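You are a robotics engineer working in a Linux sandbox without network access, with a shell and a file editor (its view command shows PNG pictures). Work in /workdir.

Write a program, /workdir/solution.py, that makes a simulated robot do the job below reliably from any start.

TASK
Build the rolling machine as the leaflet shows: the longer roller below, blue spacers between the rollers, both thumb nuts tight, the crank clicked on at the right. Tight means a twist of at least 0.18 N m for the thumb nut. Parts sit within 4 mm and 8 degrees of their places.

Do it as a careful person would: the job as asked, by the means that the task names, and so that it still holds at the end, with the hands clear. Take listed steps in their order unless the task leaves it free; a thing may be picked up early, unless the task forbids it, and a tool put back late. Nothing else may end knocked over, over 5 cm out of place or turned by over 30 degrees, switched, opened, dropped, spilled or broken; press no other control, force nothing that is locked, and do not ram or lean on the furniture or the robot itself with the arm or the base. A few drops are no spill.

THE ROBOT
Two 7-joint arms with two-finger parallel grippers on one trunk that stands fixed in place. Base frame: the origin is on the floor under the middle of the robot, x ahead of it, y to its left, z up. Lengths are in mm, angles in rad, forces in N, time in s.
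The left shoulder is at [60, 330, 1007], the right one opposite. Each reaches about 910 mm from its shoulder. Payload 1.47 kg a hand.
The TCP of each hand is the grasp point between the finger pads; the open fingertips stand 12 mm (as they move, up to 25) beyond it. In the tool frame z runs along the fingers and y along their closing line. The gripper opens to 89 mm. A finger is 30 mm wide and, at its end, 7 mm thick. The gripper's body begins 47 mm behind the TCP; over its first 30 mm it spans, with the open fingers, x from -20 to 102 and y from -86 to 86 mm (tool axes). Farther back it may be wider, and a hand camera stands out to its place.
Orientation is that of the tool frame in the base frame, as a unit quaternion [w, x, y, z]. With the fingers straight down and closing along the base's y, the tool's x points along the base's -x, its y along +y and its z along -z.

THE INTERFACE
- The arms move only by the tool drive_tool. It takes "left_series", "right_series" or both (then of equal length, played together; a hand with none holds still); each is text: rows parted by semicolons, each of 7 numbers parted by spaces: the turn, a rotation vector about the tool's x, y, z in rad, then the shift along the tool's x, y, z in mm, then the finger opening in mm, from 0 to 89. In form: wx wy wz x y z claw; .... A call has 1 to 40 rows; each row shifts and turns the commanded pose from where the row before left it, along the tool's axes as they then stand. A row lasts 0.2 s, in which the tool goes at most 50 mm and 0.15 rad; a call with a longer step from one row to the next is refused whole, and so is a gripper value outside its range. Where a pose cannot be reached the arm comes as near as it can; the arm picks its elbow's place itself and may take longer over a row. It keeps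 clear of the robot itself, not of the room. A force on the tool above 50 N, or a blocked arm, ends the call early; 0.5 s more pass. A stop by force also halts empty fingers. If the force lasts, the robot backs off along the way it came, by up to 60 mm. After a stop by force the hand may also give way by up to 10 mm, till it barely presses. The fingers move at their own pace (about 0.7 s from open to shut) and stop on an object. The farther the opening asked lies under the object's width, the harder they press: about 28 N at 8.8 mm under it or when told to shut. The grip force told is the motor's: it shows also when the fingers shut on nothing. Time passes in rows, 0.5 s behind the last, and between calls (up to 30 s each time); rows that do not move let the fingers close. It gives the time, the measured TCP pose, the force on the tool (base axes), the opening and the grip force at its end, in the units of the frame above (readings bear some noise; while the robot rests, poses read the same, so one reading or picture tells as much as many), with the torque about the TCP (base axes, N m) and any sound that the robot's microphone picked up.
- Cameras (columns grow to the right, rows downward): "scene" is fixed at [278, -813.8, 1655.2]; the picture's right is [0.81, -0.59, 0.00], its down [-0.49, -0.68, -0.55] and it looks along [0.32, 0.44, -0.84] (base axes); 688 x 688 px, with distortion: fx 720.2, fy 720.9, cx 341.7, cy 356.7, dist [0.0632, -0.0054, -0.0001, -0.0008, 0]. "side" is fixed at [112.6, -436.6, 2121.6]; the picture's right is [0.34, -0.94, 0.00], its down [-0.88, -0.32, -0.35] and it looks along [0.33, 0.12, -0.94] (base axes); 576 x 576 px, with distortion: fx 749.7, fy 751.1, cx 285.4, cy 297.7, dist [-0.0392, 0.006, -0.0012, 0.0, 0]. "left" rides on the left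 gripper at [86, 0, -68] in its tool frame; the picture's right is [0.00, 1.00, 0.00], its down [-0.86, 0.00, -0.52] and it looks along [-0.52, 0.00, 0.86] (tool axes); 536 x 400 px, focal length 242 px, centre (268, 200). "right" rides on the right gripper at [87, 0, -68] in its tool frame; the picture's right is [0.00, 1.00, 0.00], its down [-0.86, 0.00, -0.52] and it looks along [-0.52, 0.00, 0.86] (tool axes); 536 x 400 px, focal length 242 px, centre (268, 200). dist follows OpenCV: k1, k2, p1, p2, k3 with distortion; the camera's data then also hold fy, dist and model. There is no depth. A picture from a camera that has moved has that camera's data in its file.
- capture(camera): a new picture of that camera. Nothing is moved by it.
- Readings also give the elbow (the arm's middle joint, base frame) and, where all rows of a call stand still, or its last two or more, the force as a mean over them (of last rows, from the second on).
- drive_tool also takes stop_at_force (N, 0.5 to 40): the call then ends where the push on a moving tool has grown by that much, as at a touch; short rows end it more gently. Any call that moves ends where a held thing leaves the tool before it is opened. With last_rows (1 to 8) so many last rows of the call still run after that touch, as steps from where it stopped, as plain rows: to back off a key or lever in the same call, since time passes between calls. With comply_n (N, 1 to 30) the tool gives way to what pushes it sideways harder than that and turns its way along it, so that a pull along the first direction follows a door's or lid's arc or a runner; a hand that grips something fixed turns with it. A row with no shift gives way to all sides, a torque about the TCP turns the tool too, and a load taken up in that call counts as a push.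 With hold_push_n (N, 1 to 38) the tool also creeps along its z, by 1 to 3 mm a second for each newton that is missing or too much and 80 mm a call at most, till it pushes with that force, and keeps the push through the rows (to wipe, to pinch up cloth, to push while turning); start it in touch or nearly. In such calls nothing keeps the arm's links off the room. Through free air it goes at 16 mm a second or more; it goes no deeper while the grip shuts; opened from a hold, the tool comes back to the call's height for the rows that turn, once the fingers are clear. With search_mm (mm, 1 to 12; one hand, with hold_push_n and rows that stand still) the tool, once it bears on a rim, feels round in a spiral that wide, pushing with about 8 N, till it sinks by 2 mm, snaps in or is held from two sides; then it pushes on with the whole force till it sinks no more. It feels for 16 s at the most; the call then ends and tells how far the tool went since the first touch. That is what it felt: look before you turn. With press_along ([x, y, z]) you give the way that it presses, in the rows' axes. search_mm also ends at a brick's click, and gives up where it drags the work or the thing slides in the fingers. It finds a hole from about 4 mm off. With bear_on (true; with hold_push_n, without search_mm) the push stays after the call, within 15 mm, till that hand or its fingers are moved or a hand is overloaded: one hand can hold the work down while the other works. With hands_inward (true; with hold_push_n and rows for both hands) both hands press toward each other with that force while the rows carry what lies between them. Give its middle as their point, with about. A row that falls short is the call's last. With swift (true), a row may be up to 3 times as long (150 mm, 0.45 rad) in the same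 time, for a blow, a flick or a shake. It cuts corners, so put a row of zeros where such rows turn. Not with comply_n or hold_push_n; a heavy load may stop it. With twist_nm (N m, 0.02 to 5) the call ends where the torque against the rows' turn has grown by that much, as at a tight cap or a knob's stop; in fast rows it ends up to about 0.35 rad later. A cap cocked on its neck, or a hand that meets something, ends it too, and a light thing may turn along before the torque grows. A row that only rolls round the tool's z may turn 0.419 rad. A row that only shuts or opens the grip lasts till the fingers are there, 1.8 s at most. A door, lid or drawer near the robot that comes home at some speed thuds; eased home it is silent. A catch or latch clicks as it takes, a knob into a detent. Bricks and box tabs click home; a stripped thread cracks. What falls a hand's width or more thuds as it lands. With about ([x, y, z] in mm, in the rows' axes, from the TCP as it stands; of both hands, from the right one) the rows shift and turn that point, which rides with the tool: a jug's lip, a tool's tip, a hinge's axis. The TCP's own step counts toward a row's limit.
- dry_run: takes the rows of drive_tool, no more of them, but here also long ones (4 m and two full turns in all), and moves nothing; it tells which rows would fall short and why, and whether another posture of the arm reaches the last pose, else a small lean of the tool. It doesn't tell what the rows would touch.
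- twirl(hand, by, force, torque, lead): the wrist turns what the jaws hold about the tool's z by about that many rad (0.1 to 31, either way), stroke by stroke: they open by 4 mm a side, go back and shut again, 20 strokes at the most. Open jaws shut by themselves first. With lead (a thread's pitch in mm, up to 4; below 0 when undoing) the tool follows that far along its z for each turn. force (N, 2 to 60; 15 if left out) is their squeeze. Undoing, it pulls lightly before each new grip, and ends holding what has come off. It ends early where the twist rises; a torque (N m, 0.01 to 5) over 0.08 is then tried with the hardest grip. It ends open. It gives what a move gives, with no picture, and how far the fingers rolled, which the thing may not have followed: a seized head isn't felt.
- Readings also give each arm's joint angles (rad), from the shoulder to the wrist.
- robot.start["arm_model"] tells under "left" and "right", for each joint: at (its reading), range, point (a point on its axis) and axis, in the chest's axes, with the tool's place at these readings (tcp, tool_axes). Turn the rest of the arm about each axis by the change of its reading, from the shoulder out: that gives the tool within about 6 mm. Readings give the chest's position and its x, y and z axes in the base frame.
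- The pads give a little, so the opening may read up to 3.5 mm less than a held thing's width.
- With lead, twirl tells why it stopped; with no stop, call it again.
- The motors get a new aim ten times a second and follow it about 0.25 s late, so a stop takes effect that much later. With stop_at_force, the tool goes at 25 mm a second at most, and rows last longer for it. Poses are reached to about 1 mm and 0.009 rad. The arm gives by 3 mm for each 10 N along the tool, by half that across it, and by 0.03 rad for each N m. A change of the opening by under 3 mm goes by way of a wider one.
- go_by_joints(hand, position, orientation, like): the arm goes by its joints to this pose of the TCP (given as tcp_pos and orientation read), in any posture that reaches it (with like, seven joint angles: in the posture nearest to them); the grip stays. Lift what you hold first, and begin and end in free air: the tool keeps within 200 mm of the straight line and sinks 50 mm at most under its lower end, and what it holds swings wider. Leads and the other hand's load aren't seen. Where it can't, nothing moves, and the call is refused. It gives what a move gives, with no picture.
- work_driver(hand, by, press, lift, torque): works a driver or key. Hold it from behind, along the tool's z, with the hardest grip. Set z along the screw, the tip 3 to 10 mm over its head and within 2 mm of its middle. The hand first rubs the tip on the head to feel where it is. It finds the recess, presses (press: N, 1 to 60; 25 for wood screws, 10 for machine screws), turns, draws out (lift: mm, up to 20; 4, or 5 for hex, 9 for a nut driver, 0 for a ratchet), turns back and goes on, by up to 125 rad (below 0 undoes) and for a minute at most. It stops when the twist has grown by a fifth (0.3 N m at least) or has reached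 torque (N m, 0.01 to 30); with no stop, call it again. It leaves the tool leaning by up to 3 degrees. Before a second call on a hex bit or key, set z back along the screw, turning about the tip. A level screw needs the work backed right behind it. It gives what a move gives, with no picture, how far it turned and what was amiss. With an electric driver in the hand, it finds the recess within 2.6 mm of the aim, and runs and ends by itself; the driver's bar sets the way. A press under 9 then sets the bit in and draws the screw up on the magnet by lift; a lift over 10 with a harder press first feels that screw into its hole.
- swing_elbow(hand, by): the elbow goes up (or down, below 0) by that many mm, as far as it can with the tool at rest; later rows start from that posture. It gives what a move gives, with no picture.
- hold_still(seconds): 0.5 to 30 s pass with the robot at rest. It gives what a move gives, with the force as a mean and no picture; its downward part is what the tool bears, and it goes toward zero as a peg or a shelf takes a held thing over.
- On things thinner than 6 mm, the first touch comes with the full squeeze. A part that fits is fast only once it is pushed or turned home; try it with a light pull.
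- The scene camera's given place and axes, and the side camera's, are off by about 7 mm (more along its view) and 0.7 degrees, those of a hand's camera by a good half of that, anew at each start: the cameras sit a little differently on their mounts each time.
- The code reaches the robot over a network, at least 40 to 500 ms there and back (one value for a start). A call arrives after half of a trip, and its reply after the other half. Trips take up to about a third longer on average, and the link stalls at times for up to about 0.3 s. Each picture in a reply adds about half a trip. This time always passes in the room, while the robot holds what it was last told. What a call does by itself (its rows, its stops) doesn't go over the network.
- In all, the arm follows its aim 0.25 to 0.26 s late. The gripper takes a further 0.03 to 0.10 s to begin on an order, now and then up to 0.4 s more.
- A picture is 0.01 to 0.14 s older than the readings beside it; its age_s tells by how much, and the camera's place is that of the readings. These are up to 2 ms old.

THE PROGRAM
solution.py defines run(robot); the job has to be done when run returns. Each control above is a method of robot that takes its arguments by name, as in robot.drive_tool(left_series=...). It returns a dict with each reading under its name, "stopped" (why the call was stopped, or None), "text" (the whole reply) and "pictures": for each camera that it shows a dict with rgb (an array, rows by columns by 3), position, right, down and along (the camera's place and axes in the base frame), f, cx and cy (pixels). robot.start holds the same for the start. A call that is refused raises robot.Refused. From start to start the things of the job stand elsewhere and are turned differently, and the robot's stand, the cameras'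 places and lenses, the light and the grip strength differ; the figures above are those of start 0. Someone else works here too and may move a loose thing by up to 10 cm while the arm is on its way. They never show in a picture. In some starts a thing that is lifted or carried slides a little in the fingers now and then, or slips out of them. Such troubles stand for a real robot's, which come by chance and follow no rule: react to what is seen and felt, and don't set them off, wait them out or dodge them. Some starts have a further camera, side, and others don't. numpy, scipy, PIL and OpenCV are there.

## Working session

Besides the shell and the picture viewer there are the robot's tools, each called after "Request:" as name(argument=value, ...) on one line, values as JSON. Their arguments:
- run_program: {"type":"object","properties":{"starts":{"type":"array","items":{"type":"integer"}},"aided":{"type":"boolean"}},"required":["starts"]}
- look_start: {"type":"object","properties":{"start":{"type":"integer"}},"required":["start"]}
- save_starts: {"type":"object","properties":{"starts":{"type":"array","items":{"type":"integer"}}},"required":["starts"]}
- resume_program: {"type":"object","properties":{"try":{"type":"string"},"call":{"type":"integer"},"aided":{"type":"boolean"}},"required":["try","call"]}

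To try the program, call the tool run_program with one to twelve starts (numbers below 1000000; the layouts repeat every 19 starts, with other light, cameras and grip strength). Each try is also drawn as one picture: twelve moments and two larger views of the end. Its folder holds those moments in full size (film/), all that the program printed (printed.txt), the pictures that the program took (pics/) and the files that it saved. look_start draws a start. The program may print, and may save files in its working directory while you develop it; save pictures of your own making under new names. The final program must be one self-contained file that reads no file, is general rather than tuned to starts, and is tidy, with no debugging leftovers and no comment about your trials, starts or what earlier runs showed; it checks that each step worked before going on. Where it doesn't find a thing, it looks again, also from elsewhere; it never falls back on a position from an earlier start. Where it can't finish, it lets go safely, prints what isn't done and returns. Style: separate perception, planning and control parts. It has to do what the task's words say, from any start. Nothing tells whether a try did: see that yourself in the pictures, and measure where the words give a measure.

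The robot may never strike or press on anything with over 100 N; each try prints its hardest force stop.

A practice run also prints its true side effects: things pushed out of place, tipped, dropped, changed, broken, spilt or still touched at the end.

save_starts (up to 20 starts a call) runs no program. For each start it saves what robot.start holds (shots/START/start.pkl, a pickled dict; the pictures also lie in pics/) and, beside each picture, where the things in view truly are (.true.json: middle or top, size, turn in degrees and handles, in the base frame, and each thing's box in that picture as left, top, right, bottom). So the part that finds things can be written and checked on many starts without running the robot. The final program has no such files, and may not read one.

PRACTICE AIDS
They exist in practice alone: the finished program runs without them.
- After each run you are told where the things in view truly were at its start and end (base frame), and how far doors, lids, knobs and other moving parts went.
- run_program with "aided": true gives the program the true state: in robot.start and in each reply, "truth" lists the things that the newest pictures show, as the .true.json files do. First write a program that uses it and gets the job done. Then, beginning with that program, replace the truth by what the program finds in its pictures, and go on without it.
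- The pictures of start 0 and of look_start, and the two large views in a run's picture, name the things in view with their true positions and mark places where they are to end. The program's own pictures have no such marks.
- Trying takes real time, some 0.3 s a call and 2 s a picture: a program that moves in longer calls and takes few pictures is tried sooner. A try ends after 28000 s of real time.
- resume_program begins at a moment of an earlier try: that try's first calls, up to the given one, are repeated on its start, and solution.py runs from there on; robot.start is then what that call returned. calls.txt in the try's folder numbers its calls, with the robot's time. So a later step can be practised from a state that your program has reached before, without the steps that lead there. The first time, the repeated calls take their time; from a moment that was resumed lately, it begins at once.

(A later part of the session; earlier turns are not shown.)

```bash
cd /workdir && sed -n 283,328p src/20_perception.py; cat src/30_planning.py
```

```text
        for _ in range(count):
            cell = np.unravel_index(best.argmax(), best.shape)
            found.append((best[cell], *(self.origin + self.CELL * np.array(cell)), best_yaw[cell]))
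            taken = np.zeros(np.add(best.shape, 2 * radius), np.uint8)
            window = tuple(slice(k, k + 2 * radius + 1) for k in cell)
            taken[window] = self.footprint(shape, best_yaw[cell], radius)
            best[cv2.dilate(taken, np.ones((7, 7), np.uint8))[radius:-radius, radius:-radius] > 0] = -1.0
        return found


WORKSPACE = TopMap((200, -820), (950, 140))


def find_frame(views):
    """The frame's rough pose, found by its base plate."""
    fits = []
    for _, x, y, yaw in WORKSPACE.matches(WORKSPACE.agreed(views, "red", TABLE_GUESS + 7), FRAME[:1], range(-28, 29, 4), 2):
        fits.append(fit_outline(views, FRAME, "red", pose((x, y, TABLE_GUESS), turn(Z, yaw)), (20, 20, 10, 0, 0, 5), 15))
    return max(fits, key=lambda fit: fit.support)


def find_leaflet(views, frame):
    """The leaflet's stand as a wedge, found by the edge at which the table ends behind the frame."""
    area = TopMap(frame[:3, 3] + (60, -330, 0), frame[:3, 3] + (400, 330, 0))
    hidden = np.uint8(area.agreed(views, "table", frame[2, 3], placed(FRAME, frame)) < 0.2)
    hidden = cv2.morphologyEx(hidden, cv2.MORPH_OPEN, np.ones((15, 15), np.uint8))
    columns = np.arange(area.cells[1])
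    depth = np.cumprod(hidden[::-1], axis=0).sum(axis=0)
    edge = area.origin + area.CELL * np.c_[area.cells[0] - depth, columns]
    behind = edge[np.abs(edge[:, 1] - frame[1, 3]) < 90]
    slope = theilslopes(behind[:, 0], behind[:, 1])[0]
    offset = np.median(behind[:, 0] - slope * behind[:, 1])
    on_line = edge[np.abs(edge[:, 0] - offset - slope * edge[:, 1]) < 12, 1]
    low, high = on_line.min() - 8, on_line.max() + 8
    corners = [(offset + slope * y + back, y, frame[2, 3] + up) for y in (low, high) for back, up in ((0, 0), (155, 275), (300, 0))]
    return np.array(corners)


@dataclass(eq=False)
class Part:
    kind: str
    pose: np.ndarray
    support: float = 0.0    # how well the pictures have borne the pose out

    @property
    def solids(self):
# =============================================================================
# Planning
# =============================================================================
class Kinematics:
    """The arm's joint angles for a tool pose, in the posture with the elbow up."""
    USUAL = np.array([0.0, -0.3, 0.0, 1.9, 0.0, 1.0, 0.0])

    def __init__(self, start, name):
        model = start["arm_model"][name]
        chest = np.array(start["chest position"])
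        self.at, self.limits = np.array(model["at"]), np.array(model["range"])
        self.axes = np.array(model["axis"]) / np.linalg.norm(model["axis"], axis=1)[:, None]
        self.points = np.array(model["point"]) + chest
        self.tool = pose(model["tcp"] + chest, Rotation.from_matrix(np.array(model["tool_axes"]).T).as_matrix())

    def forward(self, angles):
        """The tool's pose and its Jacobian, with lengths in units of 300 mm."""
        chain, axes, points = np.eye(4), [], []
        turns = Rotation.from_rotvec(self.axes * (angles - self.at)[:, None]).as_matrix()
        for axis, point, rotation in zip(self.axes, self.points, turns):
            axes.append(chain[:3, :3] @ axis)
            points.append(apply(chain, point))
            chain = chain @ pose(point - rotation @ point, rotation)
        tool = chain @ self.tool
        return tool, np.r_[np.cross(axes, tool[:3, 3] - np.array(points)).T / 300, np.array(axes).T]

    def bearing(self, tool):
        return heading(apply(tool, (0, 0, -250)) - self.points[0])

    def side(self, tool, roll=0.0):
        """The camera's heading, counted on from the arm's as the wrist, at about `roll` rad, has turned it."""
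        expected = self.bearing(tool) - np.degrees(roll)
        return expected + (heading(tool[:3, 1]) + 90 - expected + 180) % 360 - 180

    def cramped(self, angles):
        """Whether the shoulder or the wrist has wound up near to its end."""
        room = np.minimum(angles - self.limits[:, 0], self.limits[:, 1] - angles)
        return room[0] < 0.5 or room[6] < 0.05

    def solve(self, tool, margin=0.1):
        """Joint angles that keep clear of the limits and of a stretched elbow; None where there are none."""
        bearing = self.bearing(tool)
        usual = self.USUAL + np.radians([bearing, 0, 0, 0, 0, 0, bearing - self.side(tool)])
        low, high = self.limits[:, 0] + margin, self.limits[:, 1] - margin
        low[3] = 0.72
        angles = usual.copy()
        for step in range(40):
            reached, jacobian = self.forward(angles)
            error = np.r_[(tool[:3, 3] - reached[:3, 3]) / 300, rotation_vector(tool @ inverse(reached))]
            if step > 10 and np.abs(error).max() < 0.003:
                return angles
            drift = 0.4 * (usual - angles) * [0, 0, 1, 0, 0, 0, 0] if step < 10 else np.zeros(7)
            change = drift + jacobian.T @ np.linalg.solve(jacobian @ jacobian.T + 0.003 * np.eye(6), error - jacobian @ drift)
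            angles = np.clip(angles + change / max(1, np.abs(change).max() / 0.4), low, high)
        return None


def hand_shape(opening):
    return [*gripper_shape(opening), *PALM, CAMERA_BODY]


@functools.cache
def hand_points(opening):
    return surface_points(hand_shape(opening), 12.0)


def swept(solids, way):
    """The faces of the room that each solid passes through on a straight way."""
    return [np.unique(ConvexHull(np.r_[solid, solid + way]).equations.round(4), axis=0) for solid in solids]


def least_gap(hulls, points):
    return min(((faces[:, :3] @ points.T + faces[:, 3:]).max(axis=0).min() for faces in hulls if len(points)), default=25.0)


@functools.cache
def hand_hulls(opening, way):
    return swept(hand_shape(opening), way)


def clearance(tool, opening, obstacles, way=(0, 0, 0)):
    """The least gap between the hand and the obstacles' points, as it goes along the way."""
    local, way = apply(inverse(tool), obstacles), np.round(way @ tool[:3, :3])
    local = local[np.all(np.abs(local - (30, 0, -110) - way / 2) < (100, 110, 170) + np.abs(way) / 2, axis=1)]
    return least_gap(hand_hulls(round(opening), tuple(way)), local)


def route(scene, start, goal, sides, body, via=(), low=False):
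    """Poses from over the start to over the goal, on which the points of `body` pass well above all things.

    `sides` are the camera's headings at both ends; `via` are places on the table to pass over.
    A `low` route climbs only where it has to.
    """
    obstacles = scene.obstacles()
    relief = np.full(WORKSPACE.cells, scene.table + 45, np.float32)
    np.maximum.at(relief, WORKSPACE.cell(obstacles), obstacles[:, 2])
    relief = cv2.dilate(relief, cv2.getStructuringElement(cv2.MORPH_ELLIPSE, (21, 21))) + 18

    corners = np.array([point[:2] for point in (start[:3, 3], *via, goal[:3, 3])])
    run = np.r_[0, np.cumsum(np.linalg.norm(np.diff(corners, axis=0), axis=1) + 1e-6)]
    leans = Rotation.from_matrix([turn(Z, -side) @ tool[:3, :3] for side, tool in zip(sides, (start, goal))])
    angle = np.hypot(sides[1] - sides[0], np.degrees((leans[0].inv() * leans[1]).magnitude()))
    shares = np.linspace(0, 1, int(max(run[-1] / 33, angle / 7.5)) + 2)
    path = [pose([*(np.interp(share * run[-1], run, axis) for axis in corners.T), 0],
                 turn(Z, np.interp(share, (0, 1), sides)) @ Slerp((0, 1), leans)(share).as_matrix()) for share in shares]

    heights = np.array([(relief[WORKSPACE.cell(points)] - points[:, 2]).max() for points in (apply(tool, body) for tool in path)])
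    heights[[0, -1]] = np.maximum(heights[[0, -1]], (start[2, 3], goal[2, 3]))
    steps = np.arange(len(path))
    if low:
        heights = (heights - 22 * np.abs(steps[:, None] - steps)).max(axis=1)
    else:
        for first, last in itertools.combinations(steps, 2):
            heights = np.maximum(heights, np.interp(steps, (first, last), heights[[first, last]], left=0, right=0))
    return [shifted(tool, height * Z) for tool, height in zip(path, heights)]


GRIP_DEPTHS = {"spacer": 8, "pressure block": 11, "thumb nut": 11}


def way_in(kind):
    """Shifts from its seat, in the frame's axes, at which the part is looked at, brought on, lined up and let go."""
    level = seat(kind, 0)[2, 3]
    if kind == "crank":
        return np.outer([STUB_END - STUB_ROOT + 12, STUB_END - STUB_ROOT + 4, 0], -Y)
    if kind == "feed plate":
        return np.array([(-12, 0, STUD_TOP + 8 - level), (-12, 0, PIN_TOP + 8 - level), (0, 0, PIN_TOP + 8 - level), (0, 0, 0)])
    if kind in SLIDERS:
        return np.outer(POST_TOP - level + np.array([24, 2, GRIP_DEPTHS[kind] + 1 - HEIGHTS[kind]]), Z)
    over = (POST_TOP + 17 if "roller" in kind else STUD_TOP + 3) - level
    return np.outer([over + 8, over, 0], Z)


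@dataclass(eq=False)
class Grip:
    tool: np.ndarray    # the tool's pose in the part's axes
    width: float
    opening: float      # on the way to the part
    cost: float = 0.0
    slack: float = 2.5  # by how much the width may be off
    slanted: bool = False   # whether the hand comes and goes along its fingers, and not from straight above

    def back(self, tool):
        """The direction in which the hand leaves from the tool pose."""
        return -tool[:3, 2] if self.slanted else Z

    @property
    def release(self):
        """The opening for letting go."""
        return self.width + 6


def grip_at(point, depth, side, tilt, width, opening, cost=0.0, aside=0.0):
    """A grip that has the part's `point` `depth` behind the shut fingertips and `aside` towards the camera."""
    tool = pose(point, hand_axes(side, tilt)) @ pose((-aside, 0, depth - fingertip(width)))
    return Grip(tool, width, opening, cost)


def fitting_grips(kind):
    """Grips in which the part can be put into the machine."""
    if "roller" in kind:
        return [grip_at((0, 0, 0), 7, side, 15, 28, 46) for side in (90, -90)]
    if kind == "bridge plate":
        return [grip_at((0, 0, 4), depth, side, tilt, 56, 74, cost) for side in (90, -90)
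                for depth, tilt, cost in ((9, 0, 0), (9, 15, 1), (9, 30, 2), (3, 0, 2))]
    if kind == "feed plate":
        return [grip_at((0, y, 16), 10.5 - tilt / 5, side, tilt, 6, 20, abs(tilt - 10) / 10, -tilt / 4)
                for y in (66.5, -66.5) for side in (0, 180) for tilt in (0, 10, 20)]
    if kind == "crank":
        return [grip_at((0, 0, 12.5), 6, 0, 45, 22, 40, aside=-7)]
    width, sides = (14, (0, 180)) if kind in SLIDERS else (27.5, range(0, 360, 30))
    return [grip_at((0, 0, HEIGHTS[kind]), GRIP_DEPTHS[kind], side, 0, width, width + 16) for side in sides]


def pinch(part, handle, side, tilt, room, shift=(0, 0, 0)):
    """A grip on a handle of the resting part, with the fingers just clear of what it rests on.

    The fingers open by `room` more than it is wide; `shift` is along the camera's heading and up.
    """
    axes = turn(Z, side)
    corners = apply(part.pose, handle) @ axes
    low, high = corners.min(axis=0), corners.max(axis=0)
    point, width = axes @ (low + high) / 2, high[1] - low[1]
    aside, lean = -tilt / 5, np.radians(abs(tilt))
    depth = min((point[2] - part.foot[2] - 2 - (15.5 - abs(aside)) * np.sin(lean)) / np.cos(lean), 7)
    tool = grip_at(point + axes @ shift, depth, side, tilt, width, 0, aside=aside).tool
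    grip = Grip(inverse(part.pose) @ tool, width, width + room, slack=max(7, width - 13))
    on_pad = apply(inverse(tool), point)
    holds = abs(on_pad[0]) < 16 and on_pad[2] < fingertip(width) + 2
    return grip if holds and clearance(grip.tool, grip.opening, shape_points(part.kind)) > 2 else None


def handles(kind):
    """The corners of those pieces of a small part that can be pinched, each with a cost."""
    if kind == "crank":
        return [(SHAPES[kind][0], 0), (np.maximum(KNOB, (0, -99, 14)), 1.5)]
    return [(np.concatenate(SHAPES[kind]), 0)]


def square_side(part):
    """A heading along one of the part's level axes."""
    return heading(part.pose[:, np.abs(part.pose[2, :3]).argmin()])


def carrying_grips(part, tilts=(0, 15, -15, 30, 45)):
    """Grips that meet a small part squarely, and will do for laying it somewhere else."""
    sides = square_side(part) + np.arange(0, 360, 30 if part.kind not in SLIDERS and abs(part.pose[2, 2]) > 0.9 else 90)
    grips = []
    for (handle, cost), side, tilt in itertools.product(handles(part.kind), sides, tilts):
        grip = pinch(part, handle, side, tilt, 16) or pinch(part, handle, side, tilt, 10)
        if grip:
            grips.append(replace(grip, cost=cost + abs(tilt - tilts[0]) / 15))
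    return grips


def cramped_grips(part):
    """Grips for carrying a small part out of a tight place: askew, off centre, opened less, or from the side."""
    shifts = [(along, 0, up) for along in (0, 5, -5, 10, -10) for up in (0, 6)]
    grips = []
    for (handle, cost), askew, tilt, shift in itertools.product(handles(part.kind), np.arange(0, 360, 22.5), (0, 20, -20, 40, 58), shifts):
        grip = pinch(part, handle, square_side(part) + askew, tilt, 10, shift)
        if grip:
            grips.append(replace(grip, cost=cost + (askew % 90 > 0) + abs(tilt) / 40 + np.linalg.norm(shift) / 6, slanted=tilt > 0))
    return grips


def tipped(part, grip, angle):
    """The part's rotation once the hand has swung it by the angle about the closing line."""
    return turn((part.pose @ grip.tool)[:3, 1], -angle) @ part.pose[:3, :3]


def toppled(part, grip):
    """The part's rotation once it has been tipped onto its next face; a slider is the same either way up."""
    rotation = tipped(part, grip, 90)
    return rotation @ turn(X, 180) if part.kind in SLIDERS and rotation[2, 2] < -0.9 else rotation


def onward_grips(part):
    """Grips for fitting an upright part, or for tipping another one nearer to upright."""
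    if part.upright:
        return fitting_grips(part.kind)
    return [grip for grip in carrying_grips(part, (55, 45)) if toppled(part, grip)[2, 2] > part.pose[2, 2] + 0.5]


def near(points, place, radius):
    return points[np.linalg.norm(points[:, :2] - place[:2], axis=1) < radius]


def gap_to(part, others):
    return min((KDTree(other.points).query(part.points)[0].min() for other in others), default=np.inf)


@dataclass
class Plan:
    part: Part
    grip: Grip
    target: np.ndarray      # where the part is let go: its seat in the frame's axes, or a place in the base frame
    rest: Part = None       # how it lies afterwards, if it is only laid somewhere else


LOOK_HEIGHTS = (70, 30)
SPOTS = [(x, y, 0) for y in (-250, -290, -210, -330) for x in (-20, -70, 30, -120)]
SWING = 75


class Planner:
    """Plans what to do with one loose part, among all the other things."""

    def __init__(self, kinematics, scene, part):
        self.kinematics, self.scene, self.part = kinematics, scene, part
        self.obstacles = scene.obstacles(part)

    def cost(self, tool, grip, level, back=Z):
        """How awkward it is to come into the tool pose over the level from `back`; infinite where it can't be done."""
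        fingers, body = (np.concatenate(placed(shape, tool))[:, 2].min() - level
                         for shape in (gripper_shape(grip.width), [*PALM, CAMERA_BODY]))
        if fingers < 0 or body < 8:
            return np.inf
        way, obstacles, gap = LOOK_HEIGHTS[0] * back, near(self.obstacles, tool[:3, 3], 300), 12
        for start, opening, leg in ((tool, grip.width, 0 * Z), (tool, grip.opening, way), (shifted(tool, way), grip.opening, 120 * Z)):
            gap = min(gap, clearance(start, opening, obstacles, leg) + (0 if leg.any() else 1))
            if gap < 1.5:
                return np.inf
        postures = [self.kinematics.solve(each) for each in (tool, shifted(tool, way))]
        if any(angles is None for angles in postures):
            return np.inf
        failures = sum(max(difference(tool, failed)) < 12 for failed in self.scene.failed)
        return grip.cost + 0.3 * abs(postures[0][6]) + 0.5 * abs(postures[0][4]) + (12 - gap) / 4 + 5 * failures

    def snags(self, part, back):
        """Whether the part would meet something as it is drawn out that way and then lifted."""
        way = LOOK_HEIGHTS[0] * back
        hulls = swept(part.solids, way) + swept(placed(part.solids, pose(way)), 120 * Z)
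        obstacles = near(self.obstacles, part.foot, 130)
        return least_gap(hulls, obstacles[obstacles[:, 2] > part.foot[2] + 12]) < -0.5

    def ranked(self, part, grips, enough=24):
        """Grips in which the part can be taken, as (cost, grip), the best first."""
        level = min(part.foot[2], self.scene.table + 8) if part.kind in LONG_PARTS else part.foot[2]
        options = []
        for grip in sorted(grips, key=lambda grip: grip.cost):
            tool = part.pose @ grip.tool
            cost = self.cost(tool, grip, level, grip.back(tool))
            if np.isfinite(cost) and (part.kind in LONG_PARTS or not self.snags(part, grip.back(tool))):
                options.append((cost, grip))
            if len(options) == enough:
                break
        return sorted(options, key=lambda option: option[0])

    def fitting(self, end):
        """The best way to take the part straight to its seat; None if there is none."""
        part, frame, kinematics = self.part, self.scene.frame, self.kinematics
        options = []
        for cost, grip in self.ranked(part, fitting_grips(part.kind) if part.upright else []):
            for symmetry in symmetries(part.kind):
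                target = seat(part.kind, end) @ symmetry
                tools = [frame @ shifted(target, shift) @ grip.tool for shift in way_in(part.kind)]
                roll = abs(np.radians(kinematics.bearing(tools[-1]) - kinematics.side(tools[-1])))
                if roll < 2.6:
                    options.append((cost + roll, tools, Plan(part, grip, target)))
        obstacles = near(self.obstacles, frame[:3, 3], 300)
        for _, tools, plan in sorted(options, key=lambda option: option[0]):
            if all(kinematics.solve(tool) is not None and clearance(tool, plan.grip.release, obstacles) > 0 for tool in tools):
                return plan
        return None

    def laying(self, grip, swing, spot):
        """A way to lay the part on the spot, swung over by `swing`, and what that and taking it again cost."""
        part, table = self.part, self.scene.table
        rest = Part(part.kind, spot @ resting(part.kind, toppled(part, grip) if swing else part.pose[:3, :3]))
        if any(len(near(self.obstacles, solid.mean(axis=0), 35)) for solid in rest.solids):
            return np.inf, None
        place = spot @ resting(part.kind, tipped(part, grip, swing))
        fingers = np.concatenate(placed(gripper_shape(grip.width), place @ grip.tool))[:, 2].min()
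        place = shifted(place, max(table + 0.5 - fingers, 0) * Z)
        cost = self.cost(place @ grip.tool, grip, table)
        onward = self.ranked(rest, onward_grips(rest), 2) if np.isfinite(cost) else []
        return (cost + onward[0][0], Plan(part, grip, place, rest)) if onward else (np.inf, None)

    def moving(self):
        """The best way to lay a small part on a bare spot, nearer to upright if it can be; None if there is none."""
        part, scene = self.part, self.scene
        if part.kind in LONG_PARTS:
            return None
        spots = apply(scene.frame, SPOTS)
        ways = [] if part.upright else [(onward_grips, SWING)]
        for grips, swing in [*ways, (carrying_grips, 0), (cramped_grips, 0)]:
            takings = self.ranked(part, grips(part))[:4]
            for spot in spots[scene.room[WORKSPACE.cell(spots)] > 60]:
                options = [(first + cost, plan) for first, grip in takings for yaw in range(0, 360, 30)
                           for cost, plan in [self.laying(grip, swing, pose(spot, turn(Z, yaw)))] if plan]
                if options:
                    return min(options, key=lambda option: option[0])[1]
        return None


def make_plan(kinematics, scene, kind, end):
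    """What to do next for fitting a part of the kind: take one, lay one out, or clear a neighbour away."""
    parts = scene.loose_of(kind)
    planners = [Planner(kinematics, scene, part) for part in parts]
    neighbours = sorted((other for other in scene.loose if other.kind != kind and gap_to(other, parts) < 60),
                        key=lambda other: gap_to(other, parts))
    plans = itertools.chain((planner.fitting(end) for planner in planners), (planner.moving() for planner in planners),
                            (Planner(kinematics, scene, other).moving() for other in neighbours))
    return next((plan for plan in plans if plan), None)


def camera_pose(position, side, tilt):
    """The tool pose that brings the camera to the position."""
    return pose(position, hand_axes(side, tilt)) @ pose(-CAMERA_IN_TOOL)
```

```bash
cd /workdir && cat src/40_control.py; cat dev/hook.py dev/scatter.py dev/off.py
```

```text
# =============================================================================
# Control
# =============================================================================
class Mishap(Exception):
    """A step didn't go as planned; the job may try it again."""


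class Impasse(Exception):
    """The job can't go on."""


class Hand:
    """Moves of one arm.

    Rows count from the commanded pose, which isn't told, and the joints stick and slip around it.
    So `aim` estimates it from the rows sent and the poses read, with `doubt` as its variance.
    """
    STICKING = 0.4

    def __init__(self, robot, name):
        self.robot, self.name = robot, name
        self.opening = OPEN
        self.held_width = None
        self.sounds = ""
        self.take(robot.start)

    def reading(self, key):
        return self.reply[f"{self.name}_{key}"]

    @property
    def pose(self):
        w, x, y, z = self.reading("orientation")
        return pose(self.reading("tcp_pos"), Rotation.from_quat([x, y, z, w]).as_matrix())

    @property
    def width(self):
        return self.reading("gripper_width")

    @property
    def angles(self):
        return np.array(self.reading("joint angles"))

    def take(self, reply):
        """Takes the reply of a call after which the commanded pose is known from the reading alone."""
        self.reply = reply
        self.aim, self.doubt = self.pose, self.STICKING ** 2

    def call(self, control, **arguments):
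        """Works one of the robot's controls and checks that nothing was lost; returns why it stopped, if it did."""
        try:
            self.reply = control(**arguments)
        except self.robot.Refused as refusal:
            self.take(self.reply)
            raise Mishap("the arm refused a move") from refusal
        self.sounds += str(self.reply.get("heard") or "")
        stopped = self.reply["stopped"] or ""
        if self.held_width and (self.width < 0.5 * self.held_width or "left the tool" in stopped):
            self.held_width = None
            self.take(self.reply)
            raise Mishap("it slipped out of the fingers")
        return stopped

    def drive(self, rows, **options):
        """Plays rows of turn and shift; False if they were cut short."""
        for first in range(0, len(rows), 40):
            series = "; ".join(" ".join(f"{value:.5f}" for value in (*row, self.opening)) for row in rows[first:first + 40])
            if self.call(self.robot.drive_tool, **{f"{self.name}_series": series}, **options):
                self.take(self.reply)
                return False
        return True

    def move(self, *goals, step=45.0, **options):
        """Goes through the poses on straight lines, `step` mm to a row at most; False if it was cut short."""
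        rows = []
        for goal in goals:
            spin, shift = rotation_vector(inverse(self.aim) @ goal), goal[:3, 3] - self.aim[:3, 3]
            count = int(max(np.linalg.norm(shift) / step, np.linalg.norm(spin) / 0.145)) + 1
            for number in range(count):
                axes = self.aim[:3, :3] @ Rotation.from_rotvec(spin * number / count).as_matrix()
                rows.append(np.r_[spin, axes.T @ shift] / count)
            self.aim = goal
            self.doubt += (0.008 * np.linalg.norm(shift)) ** 2 + (3 * np.linalg.norm(spin)) ** 2 + 0.01
        if not self.drive(rows, **options):
            return False
        miss = inverse(self.aim) @ self.pose
        gain = 1.0 if np.linalg.norm(miss[:3, 3]) > 3 else self.doubt / (self.doubt + self.STICKING ** 2)
        self.aim = nudged(self.aim, gain * np.r_[miss[:3, 3], rotation_vector(miss)])
        self.doubt = gain * self.STICKING ** 2
        return True

    def go(self, goal, force=8.0):
        """Goes slowly to a pose near things, and expects no touch; a single stop may be the arm's own jolt."""
        if not any(self.move(goal, step=10, stop_at_force=force) for _ in range(2)):
            raise Mishap("the hand met something")

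    def settle(self, goal, rounds=4):
        """Goes to a near pose as exactly as the arm can."""
        for _ in range(rounds):
            self.go(goal)
            distance, angle = difference(self.pose, goal)
            if distance < 0.5 and angle < 0.3 and self.doubt < 0.08:
                break
        if difference(self.pose, goal)[0] > 3:
            raise Mishap("the arm doesn't get there")

    def feel(self, by, force, step=2.0):
        """Goes by the given shift or till a touch; returns how far it went."""
        start = self.aim[:3, 3]
        self.move(shifted(self.aim, by), step=step, stop_at_force=force)
        return (self.pose[:3, 3] - start) @ by / np.linalg.norm(by)

    def search(self, direction, force, radius):
        """Presses along the direction and feels round for the hole; returns how far it went."""
        start = self.pose
        self.drive([np.zeros(6)] * 3, hold_push_n=force, search_mm=radius, press_along=(direction @ start[:3, :3]).tolist())
        self.take(self.reply)
        return (self.pose[:3, 3] - start[:3, 3]) @ direction

    def open(self, opening):
        self.opening, self.held_width = opening, None
        self.drive([np.zeros(6)])

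    def grip(self, width, slack=2.5):
        """Shuts the fingers; True if they stop on something of about that width."""
        self.open(0.0)
        if abs(self.width - width) < slack:
            self.held_width = self.width
        return self.held_width is not None

    def twirl(self, by, **options):
        """Turns what is between the fingers; returns why that stopped, if it did."""
        self.held_width = None
        stopped = self.call(self.robot.twirl, hand=self.name, by=by, **options)
        self.take(self.reply)
        self.opening = self.width
        return stopped

    def swing(self, goal, angles):
        """Goes by the joints, into the posture nearest to the angles."""
        x, y, z, w = Rotation.from_matrix(goal[:3, :3]).as_quat().tolist()
        self.call(self.robot.go_by_joints, hand=self.name, position=goal[:3, 3].tolist(), orientation=[w, x, y, z],
                  like=angles.tolist())
        self.take(self.reply)

    def picture(self):
        return self.robot.capture(camera=self.name)["pictures"][self.name]




# ---- development hooks (not part of the final program) ----
import pickle as _pk, builtins as _b, traceback as _tb
np.set_printoptions(suppress=True, linewidth=250, precision=2)
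_log = open('log.txt', 'w'); _n = [0, 0, 0]
def _fmt(a):
    if isinstance(a, np.ndarray) and a.shape == (4, 4):
        return '<%s %s>' % (a[:3, 3].round(1), np.degrees(rotation_vector(a)).round(1))
    if isinstance(a, (list, tuple)): return '(' + ' '.join(_fmt(x) for x in a) + ')'
    if isinstance(a, (float, np.floating)): return '%.2f' % a
    return str(a)
def note(*a):
    _log.write(' '.join(_fmt(x) for x in a) + '\n'); _log.flush()
def show(v, *sets):
    im = (255 * (v.image[..., ::-1] / 255) ** 0.7).astype(np.uint8); k = 2
    im = cv2.resize(im, None, fx=k, fy=k, interpolation=cv2.INTER_CUBIC)
    for n, sol in enumerate(sets):
        if len(sol):
            for a in outline(v, sol, v.hand)[1]: cv2.circle(im, tuple(np.int32(((a + .5) * k - .5) * 16)), 8, [(0, 255, 255), (255, 255, 0), (255, 0, 255)][n % 3], -1, cv2.LINE_AA, 4)
    cv2.imwrite('show%03d.jpg' % _n[0], im); note('    SHOW', _n[0]); _n[0] += 1
def mark(b):
    d = {k: v for k, v in b.__dict__.items() if k not in ('robot', 'hand')}
    def plain(v):
        if isinstance(v, list): return [plain(x) for x in v]
        if hasattr(v, '__dict__'): return ('@', type(v).__name__, {k: plain(x) for k, x in v.__dict__.items()})
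        return v
    _pk.dump({k: plain(v) for k, v in d.items()}, open('state%03d.pkl' % _n[1], 'wb')); note('MARK', _n[1])
def _restore(b, blob):
    import base64, zlib
    def back(v):
        if isinstance(v, list): return [back(x) for x in v]
        if isinstance(v, tuple) and len(v) == 3 and isinstance(v[0], str) and v[0] == '@':
            o = object.__new__(globals()[v[1]]); o.__dict__.update({k: back(x) for k, x in v[2].items()}); return o
        return v
    b.__dict__.update({k: back(v) for k, v in _pk.loads(zlib.decompress(base64.b64decode(blob))).items()})
class _Spy:
    def __init__(s, r): s._r = r; s.start = r.start; s.Refused = r.Refused; s.last = r.start
    def __getattr__(s, name):
        f = getattr(s._r, name)
        def g(**k):
            _n[1] += 1
            try: r = f(**k)
            except s.Refused as e:
                note('      #%d' % _n[1], name, 'REFUSED', e); raise
            if name == 'capture':
                _pk.dump(dict(pictures=r['pictures'], truth=r.get('truth'), state={k: v for k, v in s.last.items() if k not in ('pictures', 'arm_model')}), open('shot%03d.pkl' % _n[2], 'wb')); note('      #%d' % _n[1], 'SHOT', _n[2]); _n[2] += 1
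            elif 'right_tcp_pos' in r:
                s.last = r
                note('      #%d' % _n[1], name, len(k.get('right_series', '').split(';')), {a: b for a, b in k.items() if 'series' not in a and a not in ('hand', 'like', 'position', 'orientation')} or '', 't', r['time'], r['right_tcp_pos'], 'F', r['right_contact_force'], 'M', r['right_torque'], 'w', r['right_gripper_width'], r['right_gripper_force'], 'q', np.round(r['right_joint angles'], 1), r['stopped'] or '', {a: b for a, b in r.items() if a not in s.start and a != 'truth' and 'mean force' not in a and 'joints allow' not in a} or '')
            else: note('      #%d' % _n[1], name, r['text'][:400])
            return r
        return g
_run = run
def run(robot):
    try: _run(_Spy(robot))
    except Exception: note(_tb.format_exc()); print(_tb.format_exc()[-600:])

# ---- development only: lets the small parts fall near the frame, to practise finding and taking them again ----
def _scatter(self, kinds):
    rng = np.random.default_rng(int(abs(self.scene.frame[0, 3]) * 1000) % 100000)
    for kind in kinds:
        try:
            self.fetch(kind, RIGHT if kind != 'crank' else 0) if kind != 'crank' else None
            if kind == 'crank':
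                self.plan = Planner(self.kinematics, self.scene, self.scene.loose_of(kind)[0]).moving()
                self.pick(self.plan.part, self.plan.grip)
            xy = rng.uniform((-130, -200), (-20, 80)) if kind != 'crank' else rng.uniform((-60, -210), (20, -130))
            goal = pose(apply(self.scene.frame, (*xy, rng.uniform(95, 150))), self.hand.pose[:3, :3])
            self.pass_over(goal)
            self.hand.opening, self.hand.held_width, self.held = self.hand.width + 12, None, None
            a = rng.uniform(0, 6.28)
            self.hand.move(nudged(shifted(self.hand.aim, (14 * np.cos(a), 14 * np.sin(a), 10)), np.r_[0, 0, 0, rng.normal(0, 0.1, 3)]), step=10)
            note('SCATTERED', kind, xy, self.hand.pose[2, 3])
        except Mishap as m:
            note('scatter mishap', m)
            self.get_clear()
        self.scene.tumbled.add(kind)
def _build(self):
    self.set_up()
    for kind, end in STEPS:
        if (kind, end) == ('pressure block', LEFT):
            _scatter(self, ['pressure block', 'pressure block', 'thumb nut', 'thumb nut'])
        if kind == 'crank':
            _scatter(self, ['crank'])
        mark(self)
        note("STEP", (kind, end))
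        try:
            self.install(kind, end)
        except Impasse as e:
            print('IMPASSE', e); note('IMPASSE', e)
        self.scene.built.append(Part(kind, self.scene.frame @ seat(kind, end)))
        self.done.append((kind, end))
Builder.build = _build
import sys,glob,pickle,time
sys.path.insert(0,'/workdir/dev')
import numpy as np
np.set_printoptions(suppress=True,linewidth=200,precision=2)
for f in sorted(glob.glob('/workdir/src/*.py')): exec(compile(open(f).read(),f,'exec'))
def toolpose(st,h='right'):
    q=st[h+'_orientation']; return pose(st[h+'_tcp_pos'],Rotation.from_quat([q[1],q[2],q[3],q[0]]).as_matrix())
def views(path,lens):
    S=pickle.load(open(path,'rb'))
    return [View(s['pictures']['right'],toolpose(s['state']),s['state']['right_gripper_width'],lens) for s in S],S
def draw(v,sets,k=1.0,crop=None,gam=0.7):
    im=(255*(v.image[...,::-1]/255)**gam).astype(np.uint8); o=np.zeros(2)
    if crop is not None:
        c,r=crop; o=np.clip(np.round(c).astype(int)-r,0,v.size-2*r); im=im[o[1]:o[1]+2*r,o[0]:o[0]+2*r]
    im=cv2.resize(im,None,fx=k,fy=k,interpolation=cv2.INTER_CUBIC)
    for n,(sol,cov) in enumerate(sets):
        for a in outline(v,sol,cov)[1]: cv2.circle(im,tuple(np.int32(((a-o+.5)*k-.5)*16)),8,[(0,255,255),(255,0,255),(255,255,0),(0,255,0)][n%4],-1,cv2.LINE_AA,4)
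    return im
def grid(ims,cols,name='/workdir/pics/a.png'):
    h=max(i.shape[0] for i in ims); w=max(i.shape[1] for i in ims); M=np.zeros(((len(ims)+cols-1)//cols*h,cols*w,3),np.uint8)
    for k,im in enumerate(ims): M[k//cols*h:k//cols*h+im.shape[0],k%cols*w:k%cols*w+im.shape[1]]=im if im.ndim==3 else im[...,None]
    cv2.imwrite(name,M)

def note(*a): pass
def show(*a): pass
def back(v):
    if isinstance(v, list): return [back(x) for x in v]
    if isinstance(v, tuple) and len(v) == 3 and isinstance(v[0], str) and v[0] == '@':
        o = object.__new__(globals()[v[1]]); o.__dict__.update({k: back(x) for k, x in v[2].items()}); return o
    return v
def state(run,n=None):
    f=sorted(glob.glob(f'/workdir/runs/{run}/state*.pkl'),key=lambda f:int(f.split('state')[-1][:-4]))
    f=f[-1] if n is None else f'/workdir/runs/{run}/state{n:03d}.pkl'
    return {k:back(v) for k,v in pickle.load(open(f,'rb')).items()}
def shot(run,n,lens):
    s=pickle.load(open(f'/workdir/runs/{run}/shot{n:03d}.pkl','rb'))
    v=View(s['pictures']['right'],toolpose(s['state']),s['state']['right_gripper_width'],lens); v.truth=s['truth']; return v
def tp(t):
    n={'gap spacer':'spacer'}.get(t['name'],t['name']); c=np.array(t['centre'])
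    if n=='crank': a=np.radians(t['yaw']); return n,pose(c-21*np.array([np.cos(a),np.sin(a),1]),turn(Z,t['yaw']))
    if 'roller' in n: R=turn(Z,t['yaw']+180); return n,pose(c+(R[:,1]*9.5 if 'drive' in n else 0),R)
    return n,pose(c-[0,0,t['size'][2]/2],turn(Z,t['yaw']+90))
```

```bash
cd /workdir && cat src/50_job.py
```

```text
# =============================================================================
# The job
# =============================================================================
STEPS = (("drive roller", 0), ("spacer", LEFT), ("spacer", RIGHT), ("plain roller", 0),
         ("pressure block", LEFT), ("pressure block", RIGHT), ("bridge plate", 0),
         ("thumb nut", LEFT), ("thumb nut", RIGHT), ("feed plate", 0), ("crank", 0))
NUT_TORQUE, NUT_PITCH = 0.27, 1.5
ATTEMPTS = 8

# Viewpoints: the camera's place from the foot of the frame or part, and the hand's side and tilt.
ROUND_THE_FRAME = (((0, 40, 280), 90, 10), ((60, 0, 270), 0, 0), ((-30, 0, 280), 0, 30), ((0, -20, 280), -90, 25),
                   ((0, -170, 240), -90, -15), ((-130, -70, 240), -150, -15))
OVER_THE_TABLE = (((-60, -340, 310), -90, 25), ((10, -230, 300), 0, 30), ((-90, -230, 300), 0, 5), ((-90, 0, 300), 0, 5),
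                  ((-70, 215, 290), 0, 5), ((10, 215, 290), 0, 25), ((80, 0, 320), 0, 20))
ROUND_A_PART = (((0, -110, 135), -90, -5), ((0, 0, 170), -45, 30), ((110, 0, 135), 0, -5))


def name_of(kind, end):
    return {LEFT: "left ", RIGHT: "right ", 0: ""}[end] + kind


class Builder:
    def __init__(self, robot):
        self.robot = robot
        self.hand = Hand(robot, "right")
        self.kinematics = Kinematics(robot.start, "right")
        self.lens = Lens()
        self.scene = None
        self.plan = None        # the plan last followed
        self.held = None        # the part in the hand, posed in tool axes
        self.home = None        # the tool's pose with that part in its seat
        self.handled = set()    # the kinds on which the fingers have shut in this step
        self.attempt = 0        # how often this step has gone wrong
        self.way_out = []       # tool poses that lead away from the things, the next one last
        self.done = []

    # ---- getting about and looking
    def pass_over(self, goal, via=()):
        """Goes above all things to over the goal; returns the pose that it was to get to."""
        hand = self.hand
        body = hand_points(round(hand.width if self.held else hand.opening))
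        if self.held:
            body = np.r_[body, self.held.points]
        sides = self.kinematics.side(hand.pose, hand.angles[6]), self.kinematics.side(goal)
        path = route(self.scene, hand.pose, goal, sides, body, via, low=self.held and self.held.kind not in LONG_PARTS)
        if difference(hand.pose, path[0])[0] > 3:
            hand.go(path[0])
        if not hand.move(*path[1:]):
            raise Mishap("the arm was stopped on its way")
        return path[-1]

    def travel(self, goal, via=()):
        """Goes to the goal; an arm that has wound itself up is first swung, high over the table, into its usual posture."""
        hand = self.hand
        over = self.pass_over(goal, via)
        distance, angle = difference(hand.pose, over)
        angles = self.kinematics.solve(over, 0.03)
        cramped = self.held is None and self.kinematics.cramped(hand.angles)
        if angles is not None and (distance > 8 or angle > 4 or cramped or np.abs(angles - hand.angles)[3:].max() > 1.6):
            high = self.scene.frame[:3, 3] + (-100, -100, 330)
            hand.go(shifted(hand.pose, max(self.scene.table + 200 - hand.pose[2, 3], 40) * Z))
            hand.move(pose(high, hand.pose[:3, :3]))
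            hand.swing(pose(high, goal[:3, :3]), angles)
            over = self.pass_over(goal)
        if difference(over, goal)[0] > 3:
            hand.go(goal)

    def look(self):
        return View(self.hand.picture(), self.hand.pose, self.hand.width, self.lens)

    def look_from(self, viewpoints, origin):
        views = []
        for offset, side, tilt in viewpoints:
            self.hand.opening = OPEN
            self.travel(camera_pose(origin + offset, side, tilt))
            views.append(self.look())
        return views

    def look_at_post(self, end):
        """A view of the post's outside, between the open fingers."""
        self.hand.opening = OPEN
        self.travel(self.scene.frame @ pose((0, end * 135, 160), hand_axes(end * 90)))
        return self.look()

    def look_for_frame(self):
        """Views from high over the table, as many as it takes to find the frame in them."""
        first, *others = (camera_pose((x, y, 1120), 0, 30) for x, y in ((540, -440), (560, -120), (460, -280), (660, -280)))
        self.hand.swing(first, self.kinematics.solve(first))
        picture = self.hand.picture()
        self.lens.table_hue = learn_table_hue(picture["rgb"])
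        views = [View(picture, self.hand.pose, self.hand.width, self.lens)]
        for viewpoint in others:
            self.hand.move(viewpoint)
            views.append(self.look())
            fit = find_frame(views)
            note("rough frame", fit.pose, fit.support)
            if fit.support > 0.15:
                self.scene = Scene(fit.pose)
                return views
        raise Impasse("the frame isn't found")

    def measure_frame(self):
        """Finds the frame's exact pose and the hand camera's offset together; returns the views taken for that."""
        for aside in ((0, 0, 0), (-20, 15, 10)):
            views = self.look_from(ROUND_THE_FRAME, self.scene.frame[:3, 3] + aside)
            for reach in (15, 3):
                fit = fit_outline(views, FRAME, "red", self.scene.frame, (20, 20, 10, 0, 0, 5), reach, calibrate=True)
                self.scene.frame = fit.pose
            note("frame", fit.pose, fit.support, self.lens.mount)
            if fit.support > 0.4:
                return views
        raise Impasse("the frame can't be measured")

    def set_up(self):
        """Parks the left hand, and finds the frame, the leaflet and all parts."""
        left = Hand(self.robot, "left")
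        left.move(pose((330, 300, 1120), left.pose[:3, :3]))
        views = self.look_for_frame()
        close = self.measure_frame()
        views += self.look_from(OVER_THE_TABLE, self.scene.frame[:3, 3])
        self.scene.leaflet = [find_leaflet(views + close, self.scene.frame)]
        self.scene.update(views + close[:2], SHAPES)
        note("parts", [(p.kind, p.pose, p.support) for p in self.scene.loose])

    def survey(self, kind):
        """Looks again for the parts that are still to be built in, and from more places while one of the kind is missing."""
        wanted = [step[0] for step in STEPS[len(self.done):]]
        aside = self.attempt % 4 * np.array([-8, (-1) ** self.attempt * 15, 5])
        views = []
        for viewpoints, shift in ((OVER_THE_TABLE, aside), (ROUND_THE_FRAME, aside), (OVER_THE_TABLE, aside + (50, -45, 0))):
            views += self.look_from(viewpoints, self.scene.frame[:3, 3] + shift)
            self.scene.update(views, set(wanted), kind)
            note("survey", [(p.kind, p.pose, p.support) for p in self.scene.loose if p.kind == kind])
            if len(self.scene.loose_of(kind)) >= wanted.count(kind):
                break
        if not self.scene.loose_of(kind):
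            raise Impasse(f"no {kind} is found")

    def inspect(self, part):
        """Looks from three sides how a part really lies that has been laid on a bare spot."""
        views = self.look_from(ROUND_A_PART, part.foot)
        seen = recognise(views, part.kind, part.foot, self.scene.covers(part.foot[2], part.kind), lies(part.kind), part)
        note("  inspected", part.pose, *((seen.pose, seen.support) if seen else ()))
        if seen and seen.support > 0.3:
            part.pose, part.support = seen.pose, seen.support

    # ---- taking and laying down
    def approach(self, part, grip):
        """Comes to the part with two looks at it; False if they don't show it as it was planned for."""
        hand, views, planned = self.hand, [], part.pose
        back = grip.back(planned @ grip.tool)
        hand.opening = grip.opening
        self.travel(shifted(planned @ grip.tool, LOOK_HEIGHTS[0] * back))
        self.way_out = [hand.aim]
        for height in LOOK_HEIGHTS:
            if views:
                hand.go(shifted(part.pose @ grip.tool, height * back))
            views.append(self.look())
            seen = self.scene.look_closely(views, part)
            show(views[-1], (seen or part).solids)
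            if seen is None:
                self.scene.loose.remove(part)
                return False
            part.pose, part.support = seen.pose, seen.support
            distance, angle = difference(planned, seen.pose)
            if distance > 12 or angle > 20:
                return False
        return True

    def pick(self, part, grip):
        """Takes and lifts the part; False if it isn't found as it was planned for."""
        hand = self.hand
        try:
            if not self.approach(part, grip):
                self.back_out()
                return False
            tool = part.pose @ grip.tool
            back = grip.back(tool)
            hand.settle(shifted(tool, 24 * back), 2)
            hand.go(shifted(tool, back), force=5)
            hand.settle(tool, 2)
            self.handled.add(part.kind)
            if not hand.grip(grip.width, grip.slack):
                raise Mishap("the fingers missed it")
            self.scene.loose.remove(part)
            self.held = Part(part.kind, inverse(hand.pose) @ part.pose)
            note("  gripped", hand.width, self.held.pose @ grip.tool)
            hand.go(shifted(hand.aim, (LOOK_HEIGHTS[0] if grip.slanted else 25) * back), force=12)
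        except Mishap:
            self.scene.failed.append(part.pose @ grip.tool)
            raise
        self.way_out = []
        return True

    def let_go(self):
        if self.hand.opening == 0:
            self.hand.open(max(self.plan.grip.release, self.hand.width + 6))
        self.held = None

    def back_out(self):
        while self.way_out:
            self.hand.go(self.way_out.pop(), force=15)

    def lay_down(self, place, rest):
        """Sets the held part down at the place by feel; it is then expected to lie as `rest`."""
        hold, over = self.held.pose, shifted(place, 25 * Z)
        self.travel(over @ inverse(hold))
        self.way_out = [shifted(self.hand.aim, 15 * Z)]
        if self.held.kind in LONG_PARTS:
            hold = fit_held(self.look(), self.held)[0]
        self.hand.settle(over @ inverse(hold), 2)
        went = self.hand.feel(-33 * Z, 4)
        if went < 20:       # the arm's own jolt may have passed for a touch
            went += self.hand.feel((went - 33) * Z, 6)
        note("  laid", went)
        self.let_go()
        self.scene.loose.insert(0, rest)
        self.back_out()

    def fetch(self, kind, end):
        """Takes a part of the kind in a grip for fitting it, after laying it out for that if need be."""
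        for _ in range(ATTEMPTS):
            plan = make_plan(self.kinematics, self.scene, kind, end)
            if plan is None:
                raise Mishap("none is known that can be taken")
            self.plan = plan
            note("  plan", plan.part.kind, plan.part.pose, plan.part.pose @ plan.grip.tool, plan.grip.width, plan.grip.opening, *((plan.target, plan.rest.pose) if plan.rest else ()))
            if self.pick(plan.part, plan.grip):
                if plan.rest is None:
                    self.home = self.scene.frame @ plan.target @ plan.grip.tool
                    return
                self.lay_down(plan.target, plan.rest)
                if plan.part.kind in self.scene.tumbled:
                    self.inspect(plan.rest)
        raise Mishap("it doesn't lie so that it can be taken")

    # ---- fitting
    def line_up(self, target, via):
        """Holds the part right before its seat, by a look at both; returns the shift that is left to go."""
        scene, kind = self.scene, self.held.kind
        shifts = way_in(kind)
        if self.way_out:
            self.back_out()
        else:
            self.travel(scene.frame @ shifted(target, shifts[0]) @ inverse(self.held.pose), via)
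        view = self.look()
        hold, slide = fit_held(view, self.held)
        load = placed(SHAPES[kind], view.tool @ hold)
        fit = fit_outline([view], FRAME, "red", scene.frame, (1.5, 1.5, 0.5, 0, 0, 0.1), 3, load + scene.machine[len(FRAME):])
        note("  frame", fit.support, fit.points, inverse(scene.frame) @ fit.pose)
        show(view, load, placed(FRAME, fit.pose))
        if kind not in LONG_PARTS and slide > SLID + 0.5 * self.attempt:
            raise Mishap("it has slid in the fingers")
        tools = [fit.pose @ shifted(target, shift) @ inverse(hold) for shift in shifts]
        self.home, self.way_out = tools[-1], tools[:1]
        for tool in tools[1:-2]:
            self.hand.go(tool)
            self.way_out.append(tool)
        self.hand.settle(tools[-2])
        self.way_out.append(tools[-2])
        note("  above", inverse(tools[-2]) @ self.hand.pose)
        return tools[-1][:3, 3] - tools[-2][:3, 3]

    def push_in(self, way):
        """Pushes a roller or plate along the way, feeling round if it is stopped; True if it gets to the end."""
        length = np.linalg.norm(way)
        needed = length - (2 if "roller" in self.held.kind else 3)
        went = self.hand.feel(way * (length + 2) / length, 10)
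        note("  pushed", went, "of", length)
        if went < needed:
            went += self.hand.search(way / length, 10, 3)
            note("  searched", went, "of", length)
        return went > needed

    def drop_in(self, way):
        """Starts a spacer or block in its slot, and lets it slide on down; False if the slot isn't found."""
        grip = self.plan.grip
        went = self.hand.feel(way, 8, 1)
        note("  pushed", went, "of", np.linalg.norm(way))
        if went < np.linalg.norm(way) - 2.2:
            return False
        self.hand.open(grip.release)
        self.hand.go(shifted(self.home, 3 * Z))     # so that the fingers can't shut on the post
        if self.hand.grip(grip.width):
            raise Mishap("it sticks in the slot")
        return True

    def screw_on(self, way):
        """Sets the nut on the stud and tightens it; False if the stud isn't found."""
        went = self.hand.feel(way * 0.6, 4, 1)
        note("  pushed", went)
        if went < 5.5:
            went += self.hand.search(-Z, 6, 3)
            note("  searched", went)
        if went < 5.5:
            return False
        self.tighten()
        return True

    def tighten(self):
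        """Turns the nut till the torque is there, with the nut down on the bridge."""
        hand, self.held = self.hand, None
        for _ in range(5):
            stopped = hand.twirl(31, lead=NUT_PITCH, torque=NUT_TORQUE)
            if stopped:
                break
        note("  tight at", hand.pose[2, 3] - self.home[2, 3])
        if "torque asked for" not in stopped or hand.pose[2, 3] > self.home[2, 3] + 5:
            raise Mishap("it doesn't get tight")

    def click_on(self, way):
        """Starts the crank on the stub and presses it home; False if it isn't fast then."""
        went = self.hand.feel(way, 8, 1)
        note("  pushed", went, "of", np.linalg.norm(way))
        if went < 8:
            went += self.hand.search(self.scene.frame[:3, 1], 10, 3)
            note("  searched", went)
        return went > 8 and self.press_home()

    def press_home(self):
        """Presses the crank till it clicks; True if it then stands a light pull."""
        hand, grip, inward = self.hand, self.plan.grip, self.scene.frame[:3, 1]
        for beyond in (14, 22):
            left = (self.home - hand.pose)[:3, 3] @ inward
            hand.feel((left + beyond) * inward, 34, 1)
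            note("  pressed to", (self.home - hand.pose)[:3, 3] @ inward, hand.sounds)
            hand.feel(-3 * inward, 30)
            if "snap" in hand.sounds:
                break
        hand.open(grip.release)
        hand.grip(grip.width)
        hand.feel(-10 * inward, 4, 1)
        note("  pulled to", (self.home - hand.pose)[:3, 3] @ inward)
        return (self.home - hand.pose)[:3, 3] @ inward < 5

    def fit(self, kind, end):
        """Fetches a part and puts it in; where it meets an edge, it is offered a little to either side."""
        self.fetch(kind, end)
        fasten = {"spacer": self.drop_in, "pressure block": self.drop_in, "thumb nut": self.screw_on,
                  "crank": self.click_on}.get(kind, self.push_in)
        via = apply(self.scene.frame, [(-115, -POST_Y - 30, 0), (-115, POST_Y - 30, 0)]) if end == LEFT else ()
        for offset in (0, 0, 1.2, -1.2, 2.4, -2.4):
            self.hand.sounds = ""
            if fasten(self.line_up(shifted(self.plan.target, offset * X), via)):
                return
        raise Mishap("it doesn't go in")

    def fasten_again(self, kind):
        """Takes hold of a nut or the crank that sits in its place after a mishap, and makes it fast."""
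        hand, grip = self.hand, self.plan.grip
        if kind == "thumb nut":
            hand.opening = 0
            self.travel(shifted(self.home, 40 * Z))
            self.way_out = [hand.aim]
            hand.feel(-32 * Z, 3, 1)
            top = hand.pose
            hand.go(shifted(top, 6 * Z))
            hand.open(grip.opening)
            hand.go(shifted(top, -GRIP_DEPTHS[kind] * Z))
            self.tighten()
        elif kind == "crank":
            outward = -self.scene.frame[:3, 1]
            hand.opening = grip.opening
            self.travel(shifted(self.home, 35 * outward))
            self.way_out = [hand.aim]
            hand.go(shifted(self.home, 4 * outward))
            if not (hand.grip(grip.width) and self.press_home()):
                raise Mishap("it doesn't click on")

    # ---- checking and starting over
    def sits(self, kind, end):
        """Whether looks from the side show the part in its seat, or a nut on its way there."""
        places = [self.scene.frame @ shifted(seat(kind, end), lift * Z) for lift in ((0, 5, 10) if kind == "thumb nut" else (0,))]
        for post in (LEFT, RIGHT) if kind == "feed plate" else (end or RIGHT,):
            view = self.look_at_post(post)
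            value = max(presence(view, kind, place, self.scene.machine) for place in places)
            note("  presence", kind, post, value)
            show(view, placed(SHAPES[kind], places[0]))
            if value < 0.6:
                return False
        return True

    def get_clear(self):
        """Gets the hand away from the things, and lays down what it still holds; a hand that is caught lets go."""
        hand, plan = self.hand, self.plan
        try:
            if self.held is None or hand.held_width is None:
                self.let_go()
            self.back_out()
            if self.held:
                self.lay_down(*((plan.target, plan.rest) if plan.rest else (plan.part.pose, plan.part)))
        except Mishap:
            self.let_go()
            self.way_out = self.way_out or [hand.pose @ pose(-30 * Z)]
            raise

    def install(self, kind, end):
        """Does one step of the leaflet and checks it; after a mishap it takes stock and tries again."""
        self.home, self.handled = None, set()
        for self.attempt in range(ATTEMPTS):
            try:
                self.get_clear()
                if self.home is not None and self.sits(kind, end):
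                    self.fasten_again(kind)
                else:
                    if self.attempt:
                        self.survey(kind)
                    self.fit(kind, end)
                self.let_go()
                self.back_out()
                if self.sits(kind, end):
                    return
                raise Mishap("it isn't seen in its place")
            except Mishap as mishap:
                print(f"The {name_of(kind, end)}: {mishap}.")
                note("MISHAP", kind, end, mishap)
                self.scene.tumbled |= self.handled
        raise Impasse(f"the {name_of(kind, end)} can't be fitted")

    def build(self):
        if self.scene is None:
            self.set_up()
        for kind, end in STEPS[len(self.done):]:
            mark(self)
            note("STEP", (kind, end))
            self.install(kind, end)
            self.scene.built.append(Part(kind, self.scene.frame @ seat(kind, end)))
            self.done.append((kind, end))

    def withdraw(self):
        if self.scene:
            self.get_clear()
            self.travel(pose(self.scene.frame[:3, 3] + (-120, -200, 260), hand_axes(0)))


def run(robot):
    builder = Builder(robot)
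    for action in (builder.build, builder.withdraw):
        try:
            action()
        except (Mishap, Impasse) as trouble:
            print(f"Stopped: {trouble}.")
    missing = [name_of(*step) for step in STEPS if step not in builder.done]
    print(f"Not done: {', '.join(missing)}." if missing else "The machine is built.")
```

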